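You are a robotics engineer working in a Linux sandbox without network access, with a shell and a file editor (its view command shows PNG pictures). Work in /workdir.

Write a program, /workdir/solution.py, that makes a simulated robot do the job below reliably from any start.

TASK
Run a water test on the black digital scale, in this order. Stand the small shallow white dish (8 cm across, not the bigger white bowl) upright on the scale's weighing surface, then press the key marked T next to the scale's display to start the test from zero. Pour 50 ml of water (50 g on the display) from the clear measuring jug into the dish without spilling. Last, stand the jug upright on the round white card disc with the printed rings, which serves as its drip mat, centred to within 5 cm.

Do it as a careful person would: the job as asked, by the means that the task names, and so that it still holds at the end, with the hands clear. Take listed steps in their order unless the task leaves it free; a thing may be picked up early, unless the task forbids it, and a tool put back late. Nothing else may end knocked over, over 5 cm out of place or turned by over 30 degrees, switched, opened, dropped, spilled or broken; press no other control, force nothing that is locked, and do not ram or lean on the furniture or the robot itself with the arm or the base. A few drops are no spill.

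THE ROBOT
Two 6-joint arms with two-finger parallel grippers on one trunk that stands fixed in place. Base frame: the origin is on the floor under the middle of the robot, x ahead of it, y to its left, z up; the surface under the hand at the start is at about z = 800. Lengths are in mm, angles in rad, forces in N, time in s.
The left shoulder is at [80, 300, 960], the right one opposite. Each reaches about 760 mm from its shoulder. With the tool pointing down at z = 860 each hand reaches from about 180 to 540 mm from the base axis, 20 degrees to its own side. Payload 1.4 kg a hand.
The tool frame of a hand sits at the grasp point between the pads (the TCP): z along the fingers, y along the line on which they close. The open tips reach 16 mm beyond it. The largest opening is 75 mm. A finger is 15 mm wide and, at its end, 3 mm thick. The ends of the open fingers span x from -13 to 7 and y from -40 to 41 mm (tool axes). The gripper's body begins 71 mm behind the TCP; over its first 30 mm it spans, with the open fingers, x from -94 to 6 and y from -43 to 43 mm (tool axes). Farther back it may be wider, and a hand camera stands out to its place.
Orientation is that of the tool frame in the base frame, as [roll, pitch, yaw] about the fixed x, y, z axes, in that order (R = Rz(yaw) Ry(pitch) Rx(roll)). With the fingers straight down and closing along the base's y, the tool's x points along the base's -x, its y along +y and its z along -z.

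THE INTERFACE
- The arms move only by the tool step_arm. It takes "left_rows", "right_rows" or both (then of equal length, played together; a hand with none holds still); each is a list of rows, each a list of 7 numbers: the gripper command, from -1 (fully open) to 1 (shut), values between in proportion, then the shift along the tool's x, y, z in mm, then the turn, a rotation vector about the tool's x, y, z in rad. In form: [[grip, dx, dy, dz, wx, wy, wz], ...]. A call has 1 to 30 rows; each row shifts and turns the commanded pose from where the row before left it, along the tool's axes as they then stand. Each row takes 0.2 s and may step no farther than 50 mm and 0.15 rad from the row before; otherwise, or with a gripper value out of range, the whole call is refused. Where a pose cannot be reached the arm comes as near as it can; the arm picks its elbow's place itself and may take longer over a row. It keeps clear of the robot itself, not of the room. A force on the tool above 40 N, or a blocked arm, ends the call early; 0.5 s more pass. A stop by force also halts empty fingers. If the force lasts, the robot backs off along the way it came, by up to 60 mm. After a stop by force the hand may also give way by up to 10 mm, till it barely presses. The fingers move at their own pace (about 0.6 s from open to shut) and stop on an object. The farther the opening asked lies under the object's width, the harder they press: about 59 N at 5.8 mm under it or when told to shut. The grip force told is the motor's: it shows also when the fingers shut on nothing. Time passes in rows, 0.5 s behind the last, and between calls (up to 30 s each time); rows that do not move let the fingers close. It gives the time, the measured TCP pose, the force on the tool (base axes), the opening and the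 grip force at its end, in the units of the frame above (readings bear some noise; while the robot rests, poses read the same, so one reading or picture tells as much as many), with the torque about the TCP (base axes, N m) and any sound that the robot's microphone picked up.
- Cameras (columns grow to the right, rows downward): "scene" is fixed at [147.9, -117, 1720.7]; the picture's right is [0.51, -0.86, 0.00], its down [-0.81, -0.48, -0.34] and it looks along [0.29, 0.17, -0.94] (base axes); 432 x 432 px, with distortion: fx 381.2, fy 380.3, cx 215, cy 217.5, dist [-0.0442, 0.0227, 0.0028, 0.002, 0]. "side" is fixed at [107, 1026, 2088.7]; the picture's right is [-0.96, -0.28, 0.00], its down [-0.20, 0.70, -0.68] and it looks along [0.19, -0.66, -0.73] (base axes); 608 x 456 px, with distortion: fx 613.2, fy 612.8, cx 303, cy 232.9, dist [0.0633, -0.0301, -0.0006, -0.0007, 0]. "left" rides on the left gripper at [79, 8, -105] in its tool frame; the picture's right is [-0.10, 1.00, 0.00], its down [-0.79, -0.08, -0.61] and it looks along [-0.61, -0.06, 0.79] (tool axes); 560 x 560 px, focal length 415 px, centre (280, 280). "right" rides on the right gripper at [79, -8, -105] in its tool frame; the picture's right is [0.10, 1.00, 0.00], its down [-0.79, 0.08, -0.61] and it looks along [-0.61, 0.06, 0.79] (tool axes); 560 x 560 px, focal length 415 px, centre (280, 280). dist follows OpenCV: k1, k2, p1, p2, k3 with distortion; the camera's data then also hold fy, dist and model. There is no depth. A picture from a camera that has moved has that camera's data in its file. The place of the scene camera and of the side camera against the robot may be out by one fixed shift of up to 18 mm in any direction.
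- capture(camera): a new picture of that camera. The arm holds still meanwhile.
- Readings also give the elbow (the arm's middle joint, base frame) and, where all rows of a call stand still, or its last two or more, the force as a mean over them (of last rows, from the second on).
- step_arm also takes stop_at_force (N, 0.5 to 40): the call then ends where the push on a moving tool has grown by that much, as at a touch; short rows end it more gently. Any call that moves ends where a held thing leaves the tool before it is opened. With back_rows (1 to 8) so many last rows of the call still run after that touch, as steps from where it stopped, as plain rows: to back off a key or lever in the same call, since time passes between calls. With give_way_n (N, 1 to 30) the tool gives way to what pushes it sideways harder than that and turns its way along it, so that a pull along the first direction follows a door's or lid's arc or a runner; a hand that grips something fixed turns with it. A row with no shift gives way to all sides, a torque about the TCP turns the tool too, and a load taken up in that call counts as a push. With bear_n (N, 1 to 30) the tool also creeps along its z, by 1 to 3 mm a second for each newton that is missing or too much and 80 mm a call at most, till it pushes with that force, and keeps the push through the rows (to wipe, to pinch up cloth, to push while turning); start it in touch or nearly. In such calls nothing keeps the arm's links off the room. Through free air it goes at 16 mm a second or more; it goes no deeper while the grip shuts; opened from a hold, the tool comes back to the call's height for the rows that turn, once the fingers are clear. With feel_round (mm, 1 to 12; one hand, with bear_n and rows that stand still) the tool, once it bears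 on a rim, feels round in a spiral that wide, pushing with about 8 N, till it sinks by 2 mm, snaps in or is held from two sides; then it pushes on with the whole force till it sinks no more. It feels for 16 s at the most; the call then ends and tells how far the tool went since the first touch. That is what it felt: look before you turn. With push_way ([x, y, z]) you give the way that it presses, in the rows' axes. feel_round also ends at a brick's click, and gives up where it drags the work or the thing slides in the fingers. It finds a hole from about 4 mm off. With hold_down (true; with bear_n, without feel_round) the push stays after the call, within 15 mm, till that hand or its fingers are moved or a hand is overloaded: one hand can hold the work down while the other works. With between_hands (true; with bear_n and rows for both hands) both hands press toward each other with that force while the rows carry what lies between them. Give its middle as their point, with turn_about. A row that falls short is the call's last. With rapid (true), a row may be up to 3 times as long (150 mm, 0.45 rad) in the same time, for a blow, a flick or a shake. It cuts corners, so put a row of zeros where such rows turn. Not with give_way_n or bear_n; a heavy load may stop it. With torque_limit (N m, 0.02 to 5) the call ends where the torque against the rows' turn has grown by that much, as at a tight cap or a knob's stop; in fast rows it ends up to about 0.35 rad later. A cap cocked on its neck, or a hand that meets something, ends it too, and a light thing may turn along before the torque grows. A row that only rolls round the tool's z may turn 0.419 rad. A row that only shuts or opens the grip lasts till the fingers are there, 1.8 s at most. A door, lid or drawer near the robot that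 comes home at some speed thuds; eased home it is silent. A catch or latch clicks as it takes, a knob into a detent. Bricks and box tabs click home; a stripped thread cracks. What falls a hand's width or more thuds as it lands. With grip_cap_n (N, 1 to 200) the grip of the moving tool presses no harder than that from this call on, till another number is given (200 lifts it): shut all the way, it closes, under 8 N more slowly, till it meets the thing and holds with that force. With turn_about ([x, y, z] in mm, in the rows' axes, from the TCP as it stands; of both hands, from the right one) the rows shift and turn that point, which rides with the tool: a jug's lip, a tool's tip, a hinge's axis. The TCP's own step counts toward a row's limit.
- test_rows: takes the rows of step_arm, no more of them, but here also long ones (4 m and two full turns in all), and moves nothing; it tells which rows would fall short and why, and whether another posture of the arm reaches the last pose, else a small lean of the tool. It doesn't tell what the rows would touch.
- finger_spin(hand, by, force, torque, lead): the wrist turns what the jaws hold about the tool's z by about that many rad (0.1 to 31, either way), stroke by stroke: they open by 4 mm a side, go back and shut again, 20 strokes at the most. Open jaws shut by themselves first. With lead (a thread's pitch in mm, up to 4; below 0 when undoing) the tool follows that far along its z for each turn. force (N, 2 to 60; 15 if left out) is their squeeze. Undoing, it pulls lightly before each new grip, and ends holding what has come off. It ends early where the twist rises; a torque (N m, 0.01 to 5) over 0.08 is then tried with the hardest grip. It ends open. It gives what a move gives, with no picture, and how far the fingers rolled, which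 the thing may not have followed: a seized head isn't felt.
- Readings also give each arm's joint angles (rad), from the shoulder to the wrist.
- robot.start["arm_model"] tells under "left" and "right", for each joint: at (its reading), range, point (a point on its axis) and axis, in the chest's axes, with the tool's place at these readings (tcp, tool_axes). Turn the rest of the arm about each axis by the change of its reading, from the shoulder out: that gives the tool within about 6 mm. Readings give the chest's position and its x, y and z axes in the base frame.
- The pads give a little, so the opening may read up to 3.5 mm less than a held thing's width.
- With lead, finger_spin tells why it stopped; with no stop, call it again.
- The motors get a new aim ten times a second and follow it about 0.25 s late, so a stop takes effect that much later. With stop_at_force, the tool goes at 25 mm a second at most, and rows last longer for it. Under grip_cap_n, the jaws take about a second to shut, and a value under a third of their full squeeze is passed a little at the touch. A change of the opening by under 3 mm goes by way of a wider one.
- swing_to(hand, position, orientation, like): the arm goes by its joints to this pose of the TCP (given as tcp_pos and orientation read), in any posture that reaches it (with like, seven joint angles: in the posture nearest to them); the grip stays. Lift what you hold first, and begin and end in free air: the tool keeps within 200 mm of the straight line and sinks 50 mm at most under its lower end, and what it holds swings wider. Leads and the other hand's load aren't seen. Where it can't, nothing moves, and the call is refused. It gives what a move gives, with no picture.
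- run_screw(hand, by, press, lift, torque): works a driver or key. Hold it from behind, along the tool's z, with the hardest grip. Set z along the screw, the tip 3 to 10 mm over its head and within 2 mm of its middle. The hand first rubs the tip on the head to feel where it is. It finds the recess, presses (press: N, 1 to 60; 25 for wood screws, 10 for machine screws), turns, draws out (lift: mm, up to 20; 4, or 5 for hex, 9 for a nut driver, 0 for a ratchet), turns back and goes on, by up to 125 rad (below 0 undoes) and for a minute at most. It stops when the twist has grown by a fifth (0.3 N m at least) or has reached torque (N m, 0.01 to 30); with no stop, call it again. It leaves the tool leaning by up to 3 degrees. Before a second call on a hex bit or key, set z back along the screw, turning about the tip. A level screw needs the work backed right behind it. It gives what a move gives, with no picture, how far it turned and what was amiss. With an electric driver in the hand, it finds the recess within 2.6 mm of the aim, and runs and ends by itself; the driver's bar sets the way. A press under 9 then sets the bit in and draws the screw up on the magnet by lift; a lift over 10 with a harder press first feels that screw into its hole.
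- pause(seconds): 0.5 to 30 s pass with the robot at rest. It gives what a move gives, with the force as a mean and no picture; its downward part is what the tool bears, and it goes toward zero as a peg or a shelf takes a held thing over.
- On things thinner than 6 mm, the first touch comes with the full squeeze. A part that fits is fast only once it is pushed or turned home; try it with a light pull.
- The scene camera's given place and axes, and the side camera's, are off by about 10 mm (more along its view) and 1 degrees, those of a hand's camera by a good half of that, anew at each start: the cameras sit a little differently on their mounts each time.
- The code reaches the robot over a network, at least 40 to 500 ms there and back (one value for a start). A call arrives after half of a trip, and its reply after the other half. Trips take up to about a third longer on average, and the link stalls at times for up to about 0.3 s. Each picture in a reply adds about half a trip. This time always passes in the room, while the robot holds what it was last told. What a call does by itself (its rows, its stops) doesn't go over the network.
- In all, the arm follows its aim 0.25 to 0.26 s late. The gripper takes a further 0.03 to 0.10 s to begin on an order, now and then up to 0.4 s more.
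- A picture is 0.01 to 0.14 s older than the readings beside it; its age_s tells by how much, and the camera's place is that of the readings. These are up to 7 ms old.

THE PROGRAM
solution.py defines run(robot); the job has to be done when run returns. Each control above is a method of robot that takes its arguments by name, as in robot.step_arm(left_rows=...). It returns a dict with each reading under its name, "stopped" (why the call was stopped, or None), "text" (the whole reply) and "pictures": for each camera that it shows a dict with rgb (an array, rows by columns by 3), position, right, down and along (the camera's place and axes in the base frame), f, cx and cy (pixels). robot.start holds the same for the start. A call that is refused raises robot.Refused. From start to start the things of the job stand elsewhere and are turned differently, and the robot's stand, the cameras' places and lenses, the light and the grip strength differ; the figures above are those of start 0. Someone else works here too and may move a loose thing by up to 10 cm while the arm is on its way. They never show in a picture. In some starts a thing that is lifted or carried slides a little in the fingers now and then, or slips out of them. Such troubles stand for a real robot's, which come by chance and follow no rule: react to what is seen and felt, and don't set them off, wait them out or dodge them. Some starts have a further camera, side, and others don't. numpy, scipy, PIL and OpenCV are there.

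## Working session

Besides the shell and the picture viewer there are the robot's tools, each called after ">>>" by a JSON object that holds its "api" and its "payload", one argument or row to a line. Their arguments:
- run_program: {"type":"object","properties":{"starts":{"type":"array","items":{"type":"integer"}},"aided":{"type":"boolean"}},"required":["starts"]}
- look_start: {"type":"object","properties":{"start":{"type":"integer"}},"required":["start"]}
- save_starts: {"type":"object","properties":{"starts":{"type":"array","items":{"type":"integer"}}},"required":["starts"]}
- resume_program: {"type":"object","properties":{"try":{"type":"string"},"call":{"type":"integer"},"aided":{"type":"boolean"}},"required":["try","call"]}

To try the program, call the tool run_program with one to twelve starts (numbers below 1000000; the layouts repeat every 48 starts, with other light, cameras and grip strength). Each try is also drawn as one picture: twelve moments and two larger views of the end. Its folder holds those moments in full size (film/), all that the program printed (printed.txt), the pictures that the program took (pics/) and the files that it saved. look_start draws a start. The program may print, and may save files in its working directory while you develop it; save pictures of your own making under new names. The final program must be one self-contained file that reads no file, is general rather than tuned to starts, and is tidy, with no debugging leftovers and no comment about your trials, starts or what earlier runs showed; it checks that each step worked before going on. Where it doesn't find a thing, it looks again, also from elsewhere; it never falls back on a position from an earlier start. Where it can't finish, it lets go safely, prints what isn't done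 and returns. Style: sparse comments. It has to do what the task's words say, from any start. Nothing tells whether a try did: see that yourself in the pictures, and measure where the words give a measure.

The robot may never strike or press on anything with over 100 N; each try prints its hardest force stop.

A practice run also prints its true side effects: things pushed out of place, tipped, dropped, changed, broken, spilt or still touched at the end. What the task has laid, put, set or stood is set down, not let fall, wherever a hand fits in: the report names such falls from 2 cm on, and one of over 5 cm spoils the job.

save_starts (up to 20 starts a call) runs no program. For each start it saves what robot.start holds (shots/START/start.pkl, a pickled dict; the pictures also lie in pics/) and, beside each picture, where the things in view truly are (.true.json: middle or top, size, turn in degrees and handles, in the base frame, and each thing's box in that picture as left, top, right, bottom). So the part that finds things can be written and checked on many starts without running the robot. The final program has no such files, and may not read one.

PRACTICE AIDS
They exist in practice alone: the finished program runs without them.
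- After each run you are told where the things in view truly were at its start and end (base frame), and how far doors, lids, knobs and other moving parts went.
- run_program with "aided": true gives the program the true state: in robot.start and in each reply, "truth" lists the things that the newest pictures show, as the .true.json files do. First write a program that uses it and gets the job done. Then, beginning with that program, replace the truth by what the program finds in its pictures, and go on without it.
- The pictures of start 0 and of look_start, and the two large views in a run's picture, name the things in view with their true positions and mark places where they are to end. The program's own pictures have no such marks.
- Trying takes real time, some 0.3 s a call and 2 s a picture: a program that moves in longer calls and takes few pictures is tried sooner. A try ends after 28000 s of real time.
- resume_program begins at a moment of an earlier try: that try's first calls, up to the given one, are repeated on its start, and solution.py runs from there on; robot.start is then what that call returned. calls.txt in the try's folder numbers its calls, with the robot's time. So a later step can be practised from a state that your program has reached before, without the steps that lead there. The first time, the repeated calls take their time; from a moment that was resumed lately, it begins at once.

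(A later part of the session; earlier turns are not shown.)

```bash
cd /workdir; cat solution.py; ls dev dev/parts; wc -l dev/parts/*.py; cat dev/build.sh
```

```text
import sys; sys.path.insert(0,'/workdir/dev')
from exp2 import run
dev:
__pycache__
anchor.py
build.sh
cal1.py
cal2.py
cal3.py
cal4.py
cal5.py
cal6.py
cal7.py
cal8.py
cal9.py
cals.pkl
common.py
det1.py
ed.py
exp.py
exp2.py
fit1.py
geo.py
glyphs.pkl
good_023.py
kin0.py
lay.py
lcd.py
lcd0.py
lg.py
lib.py
links.pkl
m.png
m0.png
m1.png
m2.png
m3.png
mock.py
mont.py
o0
o1
ov.py
parts
plumb.py
pm.py
reach.py
reach2.py
rv.py
sfm.py
shape.py
simdose.py
sol.py
surv.py
sv.py
t.py
tips.pkl
tips.py
truecams.pkl
wrap.py
z_run_old.py
zoom.py

dev/parts:
a_geometry.py
b_arm.py
c_view.py
d_things.py
e_bench.py
f_robot.py
g_job.py
  103 dev/parts/a_geometry.py
  225 dev/parts/b_arm.py
  179 dev/parts/c_view.py
  269 dev/parts/d_things.py
   36 dev/parts/e_bench.py
  251 dev/parts/f_robot.py
  331 dev/parts/g_job.py
 1394 total
cd /workdir/dev/parts; cat [a-y]_*.py > ../sol.py
```

```bash
cd /workdir; cat dev/parts/a_geometry.py dev/parts/b_arm.py
```

```text
"""Water test: stand the dish on the scale, tare, pour 50 g from the jug, stand the jug on its mat.

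Lengths are in mm and poses are 4 x 4 matrices. The left arm handles the dish and the key and
watches the pour; the right arm handles the jug.
"""
import itertools

import cv2
import numpy as np
from numpy.linalg import inv, norm
from scipy.optimize import least_squares
from scipy.spatial import cKDTree
from scipy.spatial.transform import Rotation

TABLE = 800.0
X, Y, Z = 0, 1, 2


class Failure(Exception):
    """A step that cannot be completed."""


# ---------------------------------------------------------------- geometry

def shift(x=0.0, y=0.0, z=0.0):
    x, y, z = np.broadcast_arrays(x, y, z)
    pose = np.tile(np.eye(4), x.shape + (1, 1))
    pose[..., :3, 3] = np.stack([x, y, z], -1)
    return pose


def turn(axis, degrees):
    angle = np.radians(np.asarray(degrees, float))
    i, j = (axis + 1) % 3, (axis + 2) % 3
    pose = np.tile(np.eye(4), angle.shape + (1, 1))
    pose[..., i, i] = pose[..., j, j] = np.cos(angle)
    pose[..., j, i], pose[..., i, j] = np.sin(angle), -np.sin(angle)
    return pose


def twist(step):
    """Pose from a shift and a rotation vector in degrees."""
    pose = shift(*step.T[:3])
    pose[..., :3, :3] = Rotation.from_rotvec(step[..., 3:], degrees=True).as_matrix()
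    return pose


def rotvec(pose):
    return Rotation.from_matrix(pose[..., :3, :3]).as_rotvec()


def origin(pose):
    return pose[..., :3, 3]


def heading(vector):
    return np.degrees(np.arctan2(vector[..., 1], vector[..., 0]))


def wrap(degrees):
    return (degrees + 180) % 360 - 180


def apply(pose, points):
    points = np.asarray(points, float)
    if points.ndim == 1:
        return pose[..., :3, :3] @ points + origin(pose)
    return points @ np.swapaxes(pose[..., :3, :3], -1, -2) + origin(pose)[..., None, :]


def pointing(azimuth, down, roll=0.0):
    """Tool orientation with the fingers toward an azimuth, `down` degrees below the horizon."""
    return turn(Z, azimuth) @ turn(Y, 90 + np.asarray(down)) @ turn(Z, roll)


def between(a, b, share):
    pose = a @ twist(np.r_[0, 0, 0, np.degrees(rotvec(inv(a) @ b)) * share])
    pose[:3, 3] = origin(a) + (origin(b) - origin(a)) * share
    return pose


def straight(stations, pace):
    """Poses along straight lines through the stations, at most `pace` apart."""
    poses = []
    for a, b in zip(stations, stations[1:]):
        count = int(max(norm(origin(b) - origin(a)), 280 * norm(rotvec(inv(a) @ b))) / pace) + 1
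        poses += [between(a, b, (k + 1) / count) for k in range(count)]
    return np.array(poses)


def prism(beside, above):
    """Distance to an upright prism, from the distances to its outline and its top."""
    return np.hypot(np.maximum(beside, 0), np.maximum(above, 0)) + np.minimum(np.maximum(beside, above), 0)


def grid(*axes):
    return np.array(list(itertools.product(*axes)), float).T


def circle(radius, z, degrees=np.arange(0, 360, 10)):
    angle = np.radians(degrees)
    return np.column_stack([radius * np.cos(angle), radius * np.sin(angle), z + 0 * angle])


# ---------------------------------------------------------------- arms

SIDE = {"left": 1, "right": -1}
JOINT_AXES = [Z, Y, Y, Y, X, Z]
LINKS = [(20, 0, 0), (0, 0, 264), (-60, 0, 245), (0, 0, 74), (0, 0, 0), (44, 0, 166.3)]
JOINT_LOW = np.degrees([-2.58, -1.535, 0.035, -1.535, -1.535, -2.059])
JOINT_HIGH = np.degrees([2.58, 2.059, 3.054, 1.535, 1.535, 2.059])
LINK_WEIGHTS = [(1, (0, 0, 130), 12.8), (2, (-40, 0, 130), 8.8), (3, (0, 0, 50), 3.9),
                (4, (-20, 0, 0), 3.4), (5, (10, 0, 80), 6.9)]  # link, place, N
SOFTNESS = np.degrees(1 / np.array([80, 80, 80, 10, 10, 10]))  # degrees per N m, seen by the motors
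FLEX = np.array([0, 0.06, 0.25, 0.1, 0.6, 0.1])  # degrees per N m, not seen by the motors
FRICTION = np.array([0.17, 0.46, 0.53, 0.34, 0.33, 0.32])  # degrees
BACKLASH = np.array([0.15, 0.11, 0.03, 0.0, 0.06, 0.01])
SHOULDER = {hand: np.array([60.0, 300.0 * side, 960.0]) for hand, side in SIDE.items()}
HOME = np.array([0, 26.8, 93.3, 60, 0, 0])
FULL_GAP = 75.0
TIP = 16.0


def chain(shoulder, joints):
    """Frames of the six joints, then of the tool."""
    pose, frames = shift(*shoulder), []
    for k, link in enumerate(LINKS):
        frames.append(pose @ turn(JOINT_AXES[k], joints[..., k]))
        pose = frames[-1] @ shift(*link)
    return frames + [pose]


def forward(shoulder, joints):
    return chain(shoulder, joints)[-1]


def solve(shoulder, pose):
    """Joint angles for tool poses, and the room left to the limits (below 0: out of reach)."""
    wrist = apply(pose, np.negative(LINKS[5])) - shoulder
    yaw = heading(wrist)
    axes = turn(Z, -yaw) @ pose
    pitch = (np.arctan2(axes[..., 0, 2], axes[..., 2, 2]) + 0.6) % (2 * np.pi) - 0.6
    out = norm(wrist[..., :2], axis=-1) - LINKS[0][0] - LINKS[3][2] * np.sin(pitch)
    up = wrist[..., 2] - LINKS[3][2] * np.cos(pitch)
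    upper, fore, span = LINKS[1][2], norm(LINKS[2]), np.hypot(out, up)
    bend = np.arccos(np.clip((span ** 2 - upper ** 2 - fore ** 2) / (2 * upper * fore), -1, 1))
    lift = np.arctan2(out, up) - np.arctan2(fore * np.sin(bend), upper + fore * np.cos(bend))
    elbow = bend - np.arctan2(LINKS[2][0], LINKS[2][2])
    joints = np.degrees(np.stack([
        np.radians(yaw), lift, elbow, pitch - lift - elbow,
        np.arcsin(np.clip(-axes[..., 1, 2], -1, 1)),
        np.arctan2(axes[..., 1, 0], axes[..., 1, 1])], -1))
    room = np.minimum(joints - JOINT_LOW, JOINT_HIGH - joints).min(-1)
    return joints, np.minimum(room, (upper + fore - span) / 2)


def gravity_torque(frames, weights):
    torque = np.zeros(6)
    for link, place, weight in weights:
        for k in range(min(link + 1, 6)):
            lever = (apply(frames[link], place) - origin(frames[k])) / 1000
            axis = frames[k][:3, JOINT_AXES[k]]
            torque[k] += weight * (lever[0] * axis[1] - lever[1] * axis[0])
    return torque


def hand_parts(gap):
    """Corners of the two fingers and of the gripper's body, in the tool frame."""
    outline = [(3, 17, 3), (-9, 17, 3), (3, -5, 7), (-29, -5, 7), (3, -20, 12), (-43, -20, 12),
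               (3, -50, 30), (-72, -50, 30), (-95, -55, 12)]
    finger = np.array([(x, gap / 2 + y, z) for x, z, thick in outline for y in (0, thick)])
    return finger, finger * [1, -1, 1], grid((-105, -50, 6), (-55, 0, 55), (-55, -90)).T


def camera_pose(position, right, down, along):
    pose = shift(*position)
    pose[:3, :3] = Rotation.from_matrix(np.column_stack([right, down, along])).as_matrix()
    return pose


def nominal_mount(hand):
    s = SIDE[hand]
    return camera_pose((79, 7.8 * s, -105.2), (-0.0985 * s, 0.9951, 0),
                       (-0.7875, -0.078 * s, -0.6115), (-0.6085, -0.0602 * s, 0.7913))


def true_geometry(hand, errors):
    """Shoulder, joint offsets and camera mount. The offsets leave the TCP in place near HOME."""
    drift = origin(forward(SHOULDER[hand], HOME + errors[:6]) - forward(SHOULDER[hand], HOME))
    return SHOULDER[hand] - drift + errors[12:], errors[:6], nominal_mount(hand) @ twist(errors[6:12])


class Arm:
    """One arm. Poses are true ones: joint offsets, sag and friction are allowed for here."""

    HOME_TORQUE = gravity_torque(chain(np.zeros(3), HOME), LINK_WEIGHTS)

    def __init__(self, robot, hand):
        self.robot, self.hand, self.reply = robot, hand, robot.start
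        self.shoulder, self.offset, self.mount = true_geometry(hand, np.zeros(15))
        self.trim, self.sense, self.bend = np.zeros((3, 6))
        self.aim = self.sent = self.reading()
        self.wanted = self.joints
        self.opening = FULL_GAP
        self.weight, self.weight_at = 0.0, np.zeros(3)
        self.held = self.grip = self.taken_from = self.view = None
        self.planned = []

    def reading(self):
        pose = shift(*self.reply[self.hand + "_tcp_pos"])
        pose[:3, :3] = Rotation.from_euler("xyz", self.reply[self.hand + "_orientation"]).as_matrix()
        return pose

    @property
    def gap(self):
        return self.reply[self.hand + "_finger_gap"]

    @property
    def joints(self):
        return solve(SHOULDER[self.hand], self.reading())[0] + self.bend + self.offset

    @property
    def pose(self):
        return forward(self.shoulder, self.joints)

    def solve(self, pose):
        return solve(self.shoulder, pose)[0]

    def room(self, pose):
        return solve(self.shoulder, pose)[1]

    def adopt(self, errors):
        joints = self.solve(self.aim) - self.offset
        self.shoulder, self.offset, self.mount = true_geometry(self.hand, errors)
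        self.aim = forward(self.shoulder, joints + self.offset)

    def forearm(self, poses):
        return apply(chain(self.shoulder, self.solve(poses))[2], np.linspace((-60, 0, 0), LINKS[2], 5))

    def spheres(self, poses, opening=None):
        """Centres and radii that outline the hand, its camera and the forearm."""
        corners = np.vstack(hand_parts(opening or self.opening))
        bulk = np.array([(*origin(self.mount) + [2, 0, -9], 17), (45, 0, -114, 10), (10, 0, -114, 12),
                         (-44, 0, -120, 32), (-44, 0, -166, 40), (-90, 0, -166, 40)])
        centres = np.concatenate([apply(poses, np.vstack([corners, bulk[:, :3]])), self.forearm(poses)], -2)
        return centres, np.r_[np.zeros(len(corners)), bulk[:, 3], np.full(5, 40.0)]

    def skeleton(self, poses):
        points = [(0, 0, -20), (-45, 0, -75), (50, 0, -110), (-44, 0, -166)]
        if self.held:
            points.append(apply(inv(self.grip), (0, 0, 0.7 * self.held.height)))
        return np.concatenate([apply(poses, points), self.forearm(poses)], -2)

    def command(self, pose, weight):
        """The pose to ask for so that the tool truly gets to `pose`."""
        joints = self.solve(pose)
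        frames = chain(self.shoulder, joints)
        load = gravity_torque(frames, [(6, self.weight_at, weight)])
        wanted = joints - self.offset + self.trim
        self.sense = np.clip(self.sense + (wanted - self.wanted) / 0.2, -1, 1)
        self.wanted = wanted
        self.bend = FLEX * (load + gravity_torque(frames, LINK_WEIGHTS) - self.HOME_TORQUE) - BACKLASH * self.sense
        asked = wanted - self.bend - SOFTNESS * load + FRICTION * self.sense
        return forward(SHOULDER[self.hand], np.clip(asked, JOINT_LOW + [1, 1, 16, 0.5, 0.5, 0.5], JOINT_HIGH - 0.5))

    def follow(self, poses, weight=None, **options):
        """Plays one row a pose, easing the load over to `weight`."""
        weights = np.linspace(self.weight, self.weight if weight is None else weight, len(poses) + 1)
        rows = []
        for pose, load in zip(poses, weights[1:]):
            command = self.command(pose, load)
            step = inv(self.sent) @ command
            count = int(max(norm(origin(step)) / 48, norm(rotvec(step)) / 0.145)) + 1
            stations = [between(self.sent, command, k / count) for k in range(count + 1)]
            for step in inv(stations[:-1]) @ stations[1:]:
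                rows.append([1 - 2 * self.opening / FULL_GAP, *origin(step).tolist(), *rotvec(step).tolist()])
            self.sent = command
        self.aim, self.weight = poses[-1], weights[-1]
        if self.held:
            self.held.pose = self.aim @ inv(self.grip)
        for first in range(0, len(rows), 30):
            self.reply = self.robot.step_arm(**{self.hand + "_rows": rows[first:first + 30]}, **options)
            if self.reply["stopped"]:
                self.sent, self.aim, self.trim = self.reading(), self.pose, np.zeros(6)
                raise Failure(f"the {self.hand} arm was stopped: {self.reply['stopped']}")

    def hold(self, rows=2, **options):
        self.follow([self.aim] * rows, **options)

    def set_opening(self, opening, rows=4, **options):
        self.opening = opening
        self.hold(rows, **options)

    def line(self, *targets, pace=25.0, **options):
        self.follow(straight([self.aim, *targets], pace), **options)

    def sweep(self, *stations):
        """Tool poses on the way through the stations, with the joints turning evenly."""
        poses = []
        for a, b in zip(stations, stations[1:]):
            start, end = self.solve(a), self.solve(b)
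            count = int(np.max(np.abs(end - start) / [4, 4, 4, 6, 6, 7])) + 1
            poses += list(forward(self.shoulder, np.linspace(start, end, count + 1)[1:]))
        return np.array(poses)

    def correct(self):
        self.trim = np.clip(self.trim + 0.7 * (self.solve(self.aim) - self.joints), -3, 3)

    def settle(self, tolerance=1.5, tries=4):
        for _ in range(tries):
            if norm(origin(self.pose) - origin(self.aim)) < tolerance:
                break
            self.correct()
            self.hold(1)

    def look(self, rest=2):
        if rest:
            self.hold(rest)
        self.view = View(self.robot.capture(camera=self.hand)["pictures"][self.hand], self)
        return self.view

    def raised(self, pose, height):
        """The pose at another height, leaning outward no more than the wrist needs."""
        outward = turn(Z, heading(origin(pose) - self.shoulder))
        options = outward @ turn(Y, -np.arange(0.0, 70.0, 2.0)) @ inv(outward) @ pose
        options[:, :3, 3] = *origin(pose)[:2], height
        return options[np.argmax(np.minimum(self.room(options), 4))]
```

```bash
cd /workdir; cat dev/parts/f_robot.py
```

```text
# ---------------------------------------------------------------- looking, moving, gripping

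PARK = np.array([0, -45, 108, 78, 0, 0.0])
SURVEY = [(300, 290, 1060, 0, 78, 0), (330, 250, 1070, -35, 70, -85), (380, 270, 1060, -5, 62, -25),
          (470, 230, 1060, -25, 55, 10), (400, 150, 1050, -55, 62, -20), (430, 150, 1050, 0, 62, 100),
          (330, 170, 1060, -25, 72, 65)]  # x, y, z, azimuth, down, roll of the left hand
ARMS_APART = 150.0


def best(scores, what):
    if np.max(scores) == -np.inf:
        raise Failure("there is no room to " + what)
    return np.argmax(scores)


def merit(room, clearance, least=5.0):
    """Rates ways by their room to the joint limits and their clearance."""
    return np.where((room > 1) & (clearance > least), np.minimum(room, 10) + np.minimum(clearance, 30) / 3, -np.inf)


class Worker:
    """The skills that the job is built from."""

    def __init__(self, robot):
        self.robot = robot
        self.arms = {hand: Arm(robot, hand) for hand in SIDE}
        self.left, self.right = self.arms.values()
        self.things = self.scale, self.dish, self.disc, self.jug = Scale(), Dish(), Disc(), Jug()
        self.bench = Bench(self.things)

    def other(self, arm):
        return self.right if arm is self.left else self.left

    def apart(self, arm, points):
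        other = self.other(arm)
        taken = other.skeleton(np.array([other.aim, *other.planned])).reshape(-1, 3)
        return cKDTree(taken).query(points)[0].min(-1)

    def clearance(self, arm, poses, skip=(), opening=None):
        centres, radii = arm.spheres(poses, opening)
        gaps = np.minimum(self.bench.distance(centres, skip), centres[..., Z] - TABLE + 8) - radii
        return np.minimum(gaps.min(-1), self.apart(arm, arm.skeleton(poses)) - ARMS_APART)

    def travel(self, arm, goal):
        """Moves the empty hand by the lowest way that keeps clear."""
        routes = [arm.sweep(arm.aim, goal)]
        for height in (950, 1000, 1040, 1080):
            stops = [arm.raised(pose, max(height, pose[2, 3])) for pose in (arm.aim, goal)]
            routes.append(arm.sweep(arm.aim, *stops, goal))
        routes.append(arm.sweep(arm.aim, stops[0], forward(arm.shoulder, PARK), stops[1], goal))
        ends = self.clearance(arm, np.array([arm.aim, goal]))
        margins = []
        for route in routes:
            away = norm(origin(route)[:, None] - origin(np.array([arm.aim, goal])), axis=-1)
            needed = np.minimum((ends - 3 + 0.15 * away).min(1), 35)
            margins.append(min(np.min(self.clearance(arm, route) - needed), 0))
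        arm.follow(routes[np.argmax(margins)])

    def park(self, arm):
        arm.opening = FULL_GAP
        if np.abs(arm.solve(arm.aim) - PARK).max() > 3:
            self.travel(arm, forward(arm.shoulder, PARK))

    def level(self, thing):
        def height(x, y):
            if thing is not self.dish:
                return TABLE
            on_scale = self.scale.outline(apply(inv(self.scale.pose), np.stack([x, y, 0 * x], -1))) < 0
            return TABLE + self.scale.height * on_scale
        return height

    def survey(self, calibrate=False):
        """Looks the whole bench over with all cameras and finds the things that are not held."""
        views, arms = [], [arm for arm in self.arms.values() if not arm.held]
        for arm in arms if not calibrate else ():
            self.park(arm)
        for arm in arms:
            side = SIDE[arm.hand]
            for x, y, z, azimuth, down, roll in SURVEY:
                pose = shift(x, y * side, z) @ pointing(azimuth * side, down, roll * side)
                if self.apart(arm, arm.skeleton(pose)) > ARMS_APART:
                    arm.follow(arm.sweep(arm.aim, pose))
                    views.append(arm.look())
            arm.follow(arm.sweep(arm.aim, forward(arm.shoulder, PARK)))
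        if calibrate:
            calibration = Calibration(self.arms)
            for view in views:
                calibration.add(view)
            for hand, arm in self.arms.items():
                calibration.tips[hand] = fingertip_pixels([view for view in views if view.arm is arm])
            calibration.fit()
        overview = View(self.robot.capture(camera="scene")["pictures"]["scene"])
        for thing in self.things:
            if not any(arm.held is thing for arm in self.arms.values()):
                self.find(thing, views, overview)
        self.bench.map(views + [overview])

    def find(self, thing, views, overview):
        whole, level = ((550, 0), (320, 520)), self.level(thing)
        hint, hint_score = thing.search([overview], *whole, level)
        pose, score = thing.search(views, origin(hint), (56, 56), level)
        if score < thing.least:
            pose, score = thing.search(views, *whole, level)
        if thing.pose is None or max(score, hint_score) >= thing.least:
            thing.pose = hint if score < min(thing.least, hint_score) else pose

    def viewpoints(self, arm, points, distance, skip):
        """Free hand poses whose camera takes in the points, with their ratings."""
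        target = (points.min(0) + points.max(0)) / 2
        azimuth, down, roll, stretch, row = grid(range(-75, 76, 15), range(35, 90, 10), range(-105, 106, 35),
                                                 (0.85, 1, 1.2, 1.5, 1.9, 2.4), (0.25, 0.38))
        poses = pointing(heading(target - arm.shoulder) + azimuth, down, roll)
        rays = np.column_stack([0 * row, -row, 1 + 0 * row]) * (distance * stretch)[:, None]
        poses[:, :3, 3] = target - apply(poses @ arm.mount, rays[:, None])[:, 0]
        free = finger_mask(arm.mount, FULL_GAP, arm.view.lens, arm.view.free.shape)
        free = cv2.erode(free, np.ones((31, 31), np.uint8), borderValue=0)
        shown = sample(free, arm.view.lens(apply(inv(poses @ arm.mount), points))).mean(-1)
        keep = (arm.room(poses) > 2) & (shown > 0.6)
        poses, shown, stretch = poses[keep], shown[keep], stretch[keep]
        eyes = origin(poses @ arm.mount)
        sight = np.linspace(eyes, target, 10, axis=1)[:, 1:-2]
        hidden = np.minimum(self.bench.distance(sight, skip).min(1), self.apart(arm, sight) - 60) < 20
        elevation = np.degrees(np.arcsin((eyes - target)[:, Z] / norm(eyes - target, axis=1)))
        rating = (merit(arm.room(poses), self.clearance(arm, poses), 20) / 10 + 12 * shown - 3 * stretch - 4 * hidden
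                  - np.abs(elevation - 52) / 12 - np.abs(arm.solve(poses) - arm.joints).max(1) / 150)
        return poses, rating

    def inspect(self, arm, thing, count):
        """Pictures of a thing from `count` sides, taken from above the height of the jug."""
        points, views = apply(thing.pose, thing.hull()), []
        arm.opening = FULL_GAP
        for _ in range(count):
            poses, rating = self.viewpoints(arm, points, 270 + 0.6 * thing.height, [thing])
            lowest = np.min(arm.spheres(poses)[0][..., Z], axis=1)
            rating -= np.clip(TABLE + self.jug.height + 30 - lowest, 0, None) / 8
            for view in views:
                rating += np.minimum(norm(origin(poses @ arm.mount) - origin(view.camera), axis=1), 220) / 50
            self.travel(arm, poses[best(rating, "look at the " + thing.name)])
            views.append(arm.look())
        return views

    def spot(self, thing, views, reach=128):
        """Updates a thing's pose if the pictures show it near where it was."""
        pose, score = thing.search(views, origin(thing.pose), (reach, reach), self.level(thing))
        if score >= thing.least:
            thing.pose = pose
        return score >= thing.least

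    def locate(self, arm, thing, count=1):
        """Finds a thing afresh from close by; if it is not near, anywhere on the bench."""
        for _ in range(5):
            last, views = origin(thing.pose), self.inspect(arm, thing, count)
            if self.spot(thing, views):
                if norm(origin(thing.pose) - last) < 40:
                    return views
            elif count < 3:
                count = 3
            else:
                self.survey()
        raise Failure(f"the {thing.name} cannot be found")

    def confirm(self, arm, thing, expected, tolerance):
        """Checks from where the hand is that a thing has stayed; returns its pose as seen."""
        pose, score = thing.refine([arm.look(rest=0)], expected, thing.slides)
        if score < 0.8 * thing.least or norm(origin(pose) - origin(expected)) > tolerance:
            raise Failure(f"the {thing.name} is not where it was")
        return pose

    def approach(self, grip):
        """Tool poses in the thing's frame: two places to look from, then the grip."""
        if np.all(grip[..., 2, 2] < -0.5):
            return [grip @ shift(z=-125), grip @ shift(z=-55), grip]
        return [shift(y=-70, z=100) @ grip @ turn(Y, 25), shift(y=-45) @ grip, grip]

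    def rate_grip(self, arm, thing, poses, grips):
        tools = np.stack([poses @ stage for stage in (*self.approach(grips), shift(z=22) @ grips)])
        skip = [thing, self.scale if thing is self.dish else self.disc]
        return merit(arm.room(tools).min(0), self.clearance(arm, tools, skip, thing.opening).min(0))

    def grasp(self, arm, thing, grip, watcher):
        """Closes in by stages, and backs out if the watcher's camera misses the thing at any of them."""
        far, near, _ = self.approach(grip)
        arm.opening = thing.opening
        self.travel(arm, thing.pose @ far)
        if watcher is not arm:
            arm.planned = [thing.pose @ near, thing.pose @ grip]
            self.inspect(watcher, thing, 1)
            arm.planned = []
        way_back, seen = [], thing.pose
        try:
            for stage in (far, between(far, near, 0.5), near, between(near, grip, 0.5), grip):
                if way_back:
                    arm.line(thing.pose @ stage, pace=12)
                way_back.insert(0, arm.aim)
                if watcher is not arm:
                    seen = self.confirm(watcher, thing, seen, 16 if stage is far else 9)
                elif stage is not grip:
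                    thing.pose = self.confirm(arm, thing, thing.pose, 16)
        except Failure:
            arm.line(*way_back, pace=15)
            raise
        arm.settle()
        arm.held, arm.grip, arm.taken_from = thing, grip, thing.pose
        arm.set_opening(0, 7, grip_cap_n=thing.squeeze)
        self.check_grip(arm)
        if watcher is not arm:
            self.park(watcher)
        arm.weight_at = apply(inv(grip), thing.weight_at)
        arm.hold(5, weight=thing.weight)

    def check_grip(self, arm):
        if not 1.5 < arm.gap < 20:
            raise Failure(f"the {arm.held.name} is not in the hand")

    def measure_grip(self, arm, view):
        """Finds how the held thing truly hangs in the hand."""
        thing = arm.held
        pose, score = thing.fit([view], arm.pose @ inv(arm.grip), origin(arm.grip), np.array(thing.play))
        if score > thing.least:
            arm.grip = inv(pose) @ arm.pose

    def carry(self, arm, goal):
        """Takes the held thing to a pose, no higher than it has to go."""
        thing, routes = arm.held, []
        ends = [arm.aim @ inv(arm.grip), goal]
        for height in TABLE + np.array([20, 32, 50, 75, 110, 175]):
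            stops = [shift(z=max(height - end[2, 3], 0)) @ end for end in ends]
            poses = straight(stops, 15)
            clearance = min(self.bench.distance(apply(poses, thing.hull()), [thing]).min(),
                            self.clearance(arm, poses @ arm.grip, [thing]).min())
            routes.append((min(clearance, 12) + 10 * min(arm.room(poses @ arm.grip).min(), 0), stops))
        stops = max(routes, key=lambda route: route[0])[1]
        arm.follow(np.concatenate([straight([ends[0], stops[0]], 6), straight(stops, 13),
                                   straight([stops[1], goal], 6)]) @ arm.grip)
        self.check_grip(arm)

    def set_down(self, arm, spot):
        self.carry(arm, shift(z=14) @ spot)
        arm.settle(2, 2)
        arm.line(shift(z=-2) @ spot @ arm.grip, pace=4)
        arm.hold(5, weight=0)
        self.release(arm, spot)

    def release(self, arm, spot):
        far, near, _ = self.approach(arm.grip)
        thing, frame = arm.held, arm.aim @ inv(arm.grip)
        thing.pose, arm.held, arm.weight = spot, None, 0.0
        arm.set_opening(thing.opening, 5, grip_cap_n=200)
        arm.follow(np.concatenate([straight([arm.aim, frame @ near], 10), straight([frame @ near, frame @ far], 25)]))
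```

```bash
cd /workdir; cat dev/parts/g_job.py
```

```text
# ---------------------------------------------------------------- the job

TARGET = 50  # g
HANDLE_GRIP = shift(Jug.HANDLE, -3, 84) @ pointing(90, 14)
TILTS = np.array([0, 15, 30, 42, 52, 62])
GRAMS_A_DEGREE = 20
STEPS = {"prepare": "finding the things", "place_dish": "standing the dish on the scale", "tare": "pressing T",
         "pour": "pouring 50 g", "stand_jug": "standing the jug on its mat"}


def pouring_pose(spot, azimuth, tilt):
    """Jug pose with the spout toward `azimuth`; the lip is over `spot` from 40 degrees of tilt on."""
    pose = turn(Z, np.asarray(azimuth) + 180) @ shift(55 * np.clip(1 - tilt / 40, 0, 1)) @ turn(Y, -tilt)
    pose = shift(*np.moveaxis(spot, -1, 0)) @ pose @ shift(*-Jug.LIP)
    pose[..., 2, 3] += spot[..., 2] + 13 - apply(pose, (-Jug.foot, 0, 0))[..., 2]
    return pose


def draining_time(head, grams):
    """Seconds till so many grams have run out. `head` grams stand above the lip, which acts as a weir."""
    return 63 * (max(head - grams, 0.01) ** -0.5 - max(head, 1) ** -0.5) if grams > 0 else 0.0


class Job(Worker):
    def __init__(self, robot):
        super().__init__(robot)
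        self.display = None
        self.grams, self.dry_tilt, self.cycles = 0, 40, []
        self.steps = list(STEPS)

    def prepare(self):
        for arm in self.arms.values():
            if arm is self.left and arm.joints[0] > 5:
                arm.follow(arm.sweep(arm.aim, forward(arm.shoulder, arm.joints * [0, 1, 1, 1, 1, 0])))
            arm.line(*[arm.raised(arm.aim, z) for z in np.linspace(arm.aim[2, 3], 1040, 7)[1:]])
            arm.follow(arm.sweep(arm.aim, forward(arm.shoulder, PARK)))
        self.survey(calibrate=True)

    # dish

    def plan_pour(self, centre):
        """Rating, lip position and spout direction for pouring into a dish standing at `centre`."""
        arm = self.right
        azimuth, short = grid(heading(centre - arm.shoulder) + np.arange(35, 91, 5), range(0, 17, 4))
        spots = centre + apply(turn(Z, azimuth), (1, 0, 0)) * (9 - short[:, None])
        tools = np.stack([pouring_pose(spots, azimuth, tilt) @ HANDLE_GRIP for tilt in TILTS])
        rating = np.minimum(arm.room(tools).min(0), 10) - short / 2 - np.abs(azimuth - 80) / 30
        return max(zip(rating, spots, azimuth), key=lambda plan: plan[0])

    def dish_spot(self):
        """The pan's middle, or as near to it as the right arm can pour."""
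        spots = apply(self.scale.pose @ shift(*Scale.PAN), grid(*[range(-27, 28, 9)] * 2, [0]).T)
        middle = apply(self.scale.pose, Scale.PAN)
        return max(spots, key=lambda spot: self.plan_pour(spot)[0] - norm(spot - middle) / 4)

    def dish_on_pan(self):
        return np.abs(apply(inv(self.scale.pose), origin(self.dish.pose)) - Scale.PAN).max() < 36

    def dish_landing(self, spot):
        """Dish pose at the spot, leaning back on its foot no more than the arm's reach demands."""
        arm = self.left
        yaw, lean = grid(range(-15, 16, 15), range(0, 33, 2))
        poses = shift(*spot) @ turn(Z, heading(spot - arm.shoulder) + yaw)
        poses = poses @ shift(-Dish.foot) @ turn(Y, -lean) @ shift(Dish.foot)
        return poses[np.argmax(10 * np.minimum(arm.room(shift(z=22) @ poses @ arm.grip), 2) - lean - np.abs(yaw) / 15)]

    def place_dish(self):
        arm = self.left
        for _ in range(3):
            self.locate(arm, self.dish)
            if self.dish_on_pan():
                return
            if self.grams:
                raise Failure("the dish has left the pan with water in it")
            dish = origin(self.dish.pose)
            down, yaw = grid(range(76, 50, -6), range(-60, 61, 15))
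            grips = shift(-38, 0, 25) @ pointing(0, down, 90)
            poses = shift(*dish) @ turn(Z, heading(dish - arm.shoulder) + yaw)
            choice = best(self.rate_grip(arm, self.dish, poses, grips) + down / 2 - np.abs(yaw) / 20, "take the dish")
            self.dish.pose, spot = poses[choice], self.dish_spot()
            self.grasp(arm, self.dish, grips[choice], arm)
            self.carry(arm, shift(z=18) @ self.dish_landing(spot))
            self.measure_grip(arm, arm.look())
            self.set_down(arm, self.dish_landing(spot))
        raise Failure("the dish does not stay on the pan")

    # display

    def watch(self, *others):
        """Points the left camera at the display, the dish and any other points."""
        arm = self.left
        window = apply(self.scale.pose, Scale.WINDOW[::4, 0])
        arm.opening = FULL_GAP
        points = np.vstack([window, apply(self.dish.pose, Dish.RIM[::8, 0]), *others])
        poses, rating = self.viewpoints(arm, points, 330 if others else 260, self.things)
        sight = origin(poses @ arm.mount) - window.mean(0)
        rating += np.minimum(sight[:, Z] / norm(sight, axis=1) ** 2 * 4000, 10)
        pixels = arm.view.lens(apply(inv(poses @ arm.mount), window))
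        rating[np.any((pixels < 20) | (pixels > [540, 200]), (1, 2))] -= 20
        self.travel(arm, poses[best(rating, "watch the display")])
        view = arm.look()
        self.display, score = self.scale.search([view], origin(self.scale.pose), (16, 16), self.level(self.scale))
        if score < self.scale.least:
            self.locate(arm, self.scale, 2)
            raise Failure("the scale is not where it was")
        return view

    def weigh(self, low=0, high=999):
        for _ in range(4):
            view = self.left.look(0)
            self.display = self.scale.refine([view], self.display, self.scale.slides, [(0.7, 0.3)])[0]
            grams = self.scale.read(view, self.display)
            if grams is not None and low <= grams <= high:
                return grams
        raise Failure("the display cannot be read")

    def tare(self):
        arm = self.left
        self.watch()
        for depth in (9, 12, 15):
            self.scale.pose = self.display
            key = apply(self.scale.pose, Scale.KEY)
            azimuth, down = grid(heading(key - arm.shoulder) + np.arange(-30, 31, 10), range(70, 35, -8))
            touches = shift(*key) @ pointing(azimuth, down) @ shift(z=-TIP)
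            arm.opening = 0
            rating = merit(arm.room(shift(z=60) @ touches), self.clearance(arm, touches, [self.scale]))
            touch = touches[best(rating + down / 8, "reach the T key")]
            self.travel(arm, shift(z=60) @ touch)
            arm.line(shift(z=9) @ touch, pace=12)
            arm.settle()
            for height in range(3, -depth - 1, -3):
                arm.line(shift(z=height) @ touch)
                if "click" in arm.reply["text"]:
                    break
            arm.line(shift(z=60) @ touch, pace=15)
            self.watch()
            if min(abs(self.weigh()) for _ in range(2)) == 0:
                return
        raise Failure("the display does not go to zero")

    # jug

    def resting_places(self):
        """Jug poses on free wood from which the handle can be taken, with their ratings."""
        arm = self.right
        x, y, yaw = grid(range(400, 681, 20), range(-420, -59, 20), range(-110, -49, 15))
        spots = shift(x, y, TABLE)
        spots = spots @ turn(Z, heading(origin(spots) - arm.shoulder) + yaw)
        spots = spots[(x > self.bench.front + 75) & (arm.room(spots @ HANDLE_GRIP) > 2)]
        gaps = self.bench.distance(apply(spots, self.jug.hull() * [1, 1, 0]), [self.jug]).min(1)
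        spots, gaps = spots[gaps > 10], gaps[gaps > 10]
        detour = norm(origin(spots) - origin(self.scale.pose), axis=1)
        return spots, self.rate_grip(arm, self.jug, spots, HANDLE_GRIP) + np.minimum(gaps, 30) / 5 - detour / 60

    def shift_jug(self, spots, rating):
        """Carries the jug by its rim to the best of the spots, or turns it part of the way."""
        arm, start = self.right, self.jug.pose
        rating = rating - norm(origin(spots) - origin(start), axis=1) / 40
        spots, rating = (values[np.argsort(-rating)[:80]] for values in (spots, rating))
        around, facing, down = grid([*range(45, 140, 15), *range(-135, -40, 15)], (90, -90), (80, 70, 60))
        grips = turn(Z, around) @ shift(Jug.radius - 2, 0, 128) @ pointing(facing, down)
        taking = self.rate_grip(arm, self.jug, start, grips) + down / 10
        grips, taking = grips[taking > -np.inf], taking[taking > -np.inf]
        best(np.r_[taking, -np.inf], "take the jug by its rim")
        yaw = heading(start[:3, 0])
        for share in (1, 0.6, 0.3):
            turns = np.add.outer([0, 360, -360], wrap(heading(spots[:, :3, 0]) - yaw)).ravel() * share
            goals = shift(*np.tile(origin(spots), (3, 1)).T) @ turn(Z, yaw + turns)
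            total = np.tile(rating, 3)[:, None] + taking - np.abs(turns)[:, None] / 40
            for part in np.linspace(0, 1, 7):
                way = shift(*(origin(start) + (origin(goals) - origin(start)) * part + [0, 0, 25]).T)
                total[arm.room((way @ turn(Z, yaw + turns * part))[:, None] @ grips) < 3] = -np.inf
            total[np.abs(turns) > 178] = -np.inf
            order = np.argsort(-total, axis=None)[:300]
            goal, grip = np.unravel_index(order, total.shape)
            total = total[goal, grip] + self.rate_grip(arm, self.jug, goals[goal], grips[grip])
            if total.max() > -np.inf:
                break
        choice = best(total, "move the jug")
        self.grasp(arm, self.jug, grips[grip[choice]], self.left)
        self.set_down(arm, goals[goal[choice]])

    def take_jug(self):
        """Takes the jug by its handle, first standing it where that can be done."""
        arm = self.right
        for _ in range(4):
            self.park(self.left)
            self.locate(arm, self.jug, 2)
            if self.rate_grip(arm, self.jug, self.jug.pose, HANDLE_GRIP) > 9:
                return self.grasp(arm, self.jug, HANDLE_GRIP, self.left)
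            self.shift_jug(*self.resting_places())
        raise Failure("the jug's handle stays out of reach")

    def pour(self):
        arm = self.right
        if not arm.held:
            self.take_jug()
        _, spot, azimuth = self.plan_pour(origin(self.dish.pose))
        self.carry(arm, pouring_pose(spot, azimuth, 0))
        arm.planned = [pouring_pose(spot, azimuth, tilt) @ arm.grip for tilt in TILTS]
        view = self.watch(apply(pouring_pose(spot, azimuth, 40), self.jug.hull()[12::2]))
        arm.planned = []
        if not self.spot(self.dish, [view], 40) or not self.dish_on_pan():
            self.steps[:0] = ["place_dish"] if self.grams else ["place_dish", "tare"]
            raise Failure("the dish is no longer where it was put")
        _, spot, azimuth = self.plan_pour(origin(self.dish.pose))

        def tip(*tilts):
            arm.follow([pouring_pose(spot, azimuth, tilt) @ arm.grip for tilt in tilts])

        for tilts in (range(0, 21, 2), range(22, 39, 2)):
            self.measure_grip(arm, self.left.look(0))
            tip(*tilts)
            arm.settle(2, 2)
        self.measure_grip(arm, self.left.look(0))
        try:
            self.grams = self.weigh(self.grams - 3, self.grams + 60)
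            for _ in range(3):
                if self.grams < TARGET - 2:
                    self.dose(tip)
                    arm.hold(8)
                    self.grams = int(np.median([self.weigh(self.grams - 3) for _ in range(3)]))
        finally:
            if arm.gap > 1.5:
                tip(*np.arange(self.dry_tilt - 4, 0, -2), 0)

    def dose(self, tip):
        """Keeps a steady stream going, since a trickle scatters, and tips the jug back in time."""
        arm, tilt, start = self.right, self.dry_tilt, self.grams
        pace = 1.0 if start < 25 else 0.5
        tip(tilt - 2, tilt - 1, tilt)
        while self.grams < start + 2:
            tilt, clock = tilt + pace, arm.reply["clock"]
            if tilt > TILTS[-1] + 4:
                raise Failure("no water reaches the dish")
            tip(tilt)
            self.cycles.append(arm.reply["clock"] - clock)
            self.grams = self.weigh(start - 2, start + 40)
        period = max(0.6 * (np.median(self.cycles) - 0.7), 0.1)  # s from picture to picture
        lag, needed = 0.7 + period, 1 + int(np.ceil(0.8 / period))
        head, readings = 22 * pace, [self.grams]
        for _ in range(300):
            self.dry_tilt, missing = tilt - 3, TARGET - self.grams
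            wait = draining_time(head, missing) - lag
            if wait < period:
                return tip(*[tilt] * round(max(wait, 0) / 0.2), tilt - 3, tilt - 6)
            wanted = min(missing + 16, 40)
            if draining_time(wanted, missing) < lag + 1 + 2 * period:
                wanted = missing + 8
            if len(readings) >= needed and head < wanted - 7 and tilt < TILTS[-1] + 4:
                tilt += (wanted - head) / GRAMS_A_DEGREE
                tip(tilt)
                head, readings = wanted, []
            last, self.grams = self.grams, self.weigh(self.grams - 2, self.grams + 40)
            head, readings = head - (self.grams - last), readings[2 - 2 * needed:] + [self.grams]
            if len(readings) >= needed:
                rate = max(np.polyfit(period * np.arange(len(readings)), readings, 1)[0], 0)
                head = 10 * rate ** (2 / 3) - (readings[-1] - readings[0]) / 2
        raise Failure("the jug gives no more water")

    def disc_places(self):
        """Jug poses on the disc that can be reached with the handle held, with their ratings."""
        arm, disc = self.right, origin(self.disc.pose)
        outward = heading(disc - arm.shoulder)
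        off, yaw = grid((0, -10, 10, -20, 20, -30), range(-150, -39, 10))
        spots = shift(*disc) @ turn(Z, outward) @ shift(off, 0, self.disc.height) @ turn(Z, yaw)
        gaps = self.bench.distance(apply(spots, self.jug.hull()), [self.jug, self.disc]).min(1)
        return spots, self.rate_grip(arm, self.jug, spots, HANDLE_GRIP) + np.minimum(gaps, 12) - np.abs(off) / 2

    def stand_jug(self):
        arm = self.right
        if not arm.held:
            self.take_jug()
        self.spot(self.disc, self.inspect(self.left, self.disc, 1))
        self.park(self.left)
        spots, rating = self.disc_places()
        self.set_down(arm, spots[best(rating, "stand the jug on the disc")])
        views = self.locate(arm, self.jug, 2)
        if not self.glimpse_disc(views) and not self.glimpse_disc(self.inspect(arm, self.jug, 4)):
            self.survey()
        if norm((origin(self.jug.pose) - origin(self.disc.pose))[:2]) > 40:
            raise Failure("the jug is not on the disc")

    def glimpse_disc(self, views):
        pose, score = max(map(self.disc.glimpse, views), key=lambda match: match[1])
        if score > 0.42 and norm(origin(pose) - origin(self.disc.pose)) > 25:
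            self.disc.pose = pose
        return score > 0.42

    def let_go(self):
        """Sets down whatever a hand still holds and opens it."""
        for arm in self.arms.values():
            arm.planned = []
        for arm in self.arms.values():
            if arm.held and arm.gap > 1.5:
                if arm.held is self.jug and arm.grip[2, 2] > -0.5:
                    self.park(self.left)
                    spots, rating = self.resting_places()
                    self.set_down(arm, spots[np.argmax(rating)])
                else:
                    self.set_down(arm, arm.taken_from)
            elif arm.held:
                self.release(arm, shift(*origin(arm.held.pose)[:2], TABLE))

    def work(self):
        self.let_go()
        while self.steps:
            getattr(self, self.steps[0])()
            self.steps.pop(0)

    def withdraw(self):
        self.let_go()
        for arm in self.arms.values():
            self.park(arm)


def run(robot):
    job = Job(robot)
    for stage, tries in ((job.work, 10), (job.withdraw, 3)):
        for _ in range(tries):
            try:
                stage()
                break
            except (Failure, robot.Refused) as trouble:
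                print(trouble)
    if abs(job.grams - TARGET) > 4 and "pour" not in job.steps:
        job.steps.append("pour")
    print(f"the display shows {job.grams} g")
    print("not done: " + ", ".join(STEPS[step] for step in job.steps) if job.steps else "done")
```

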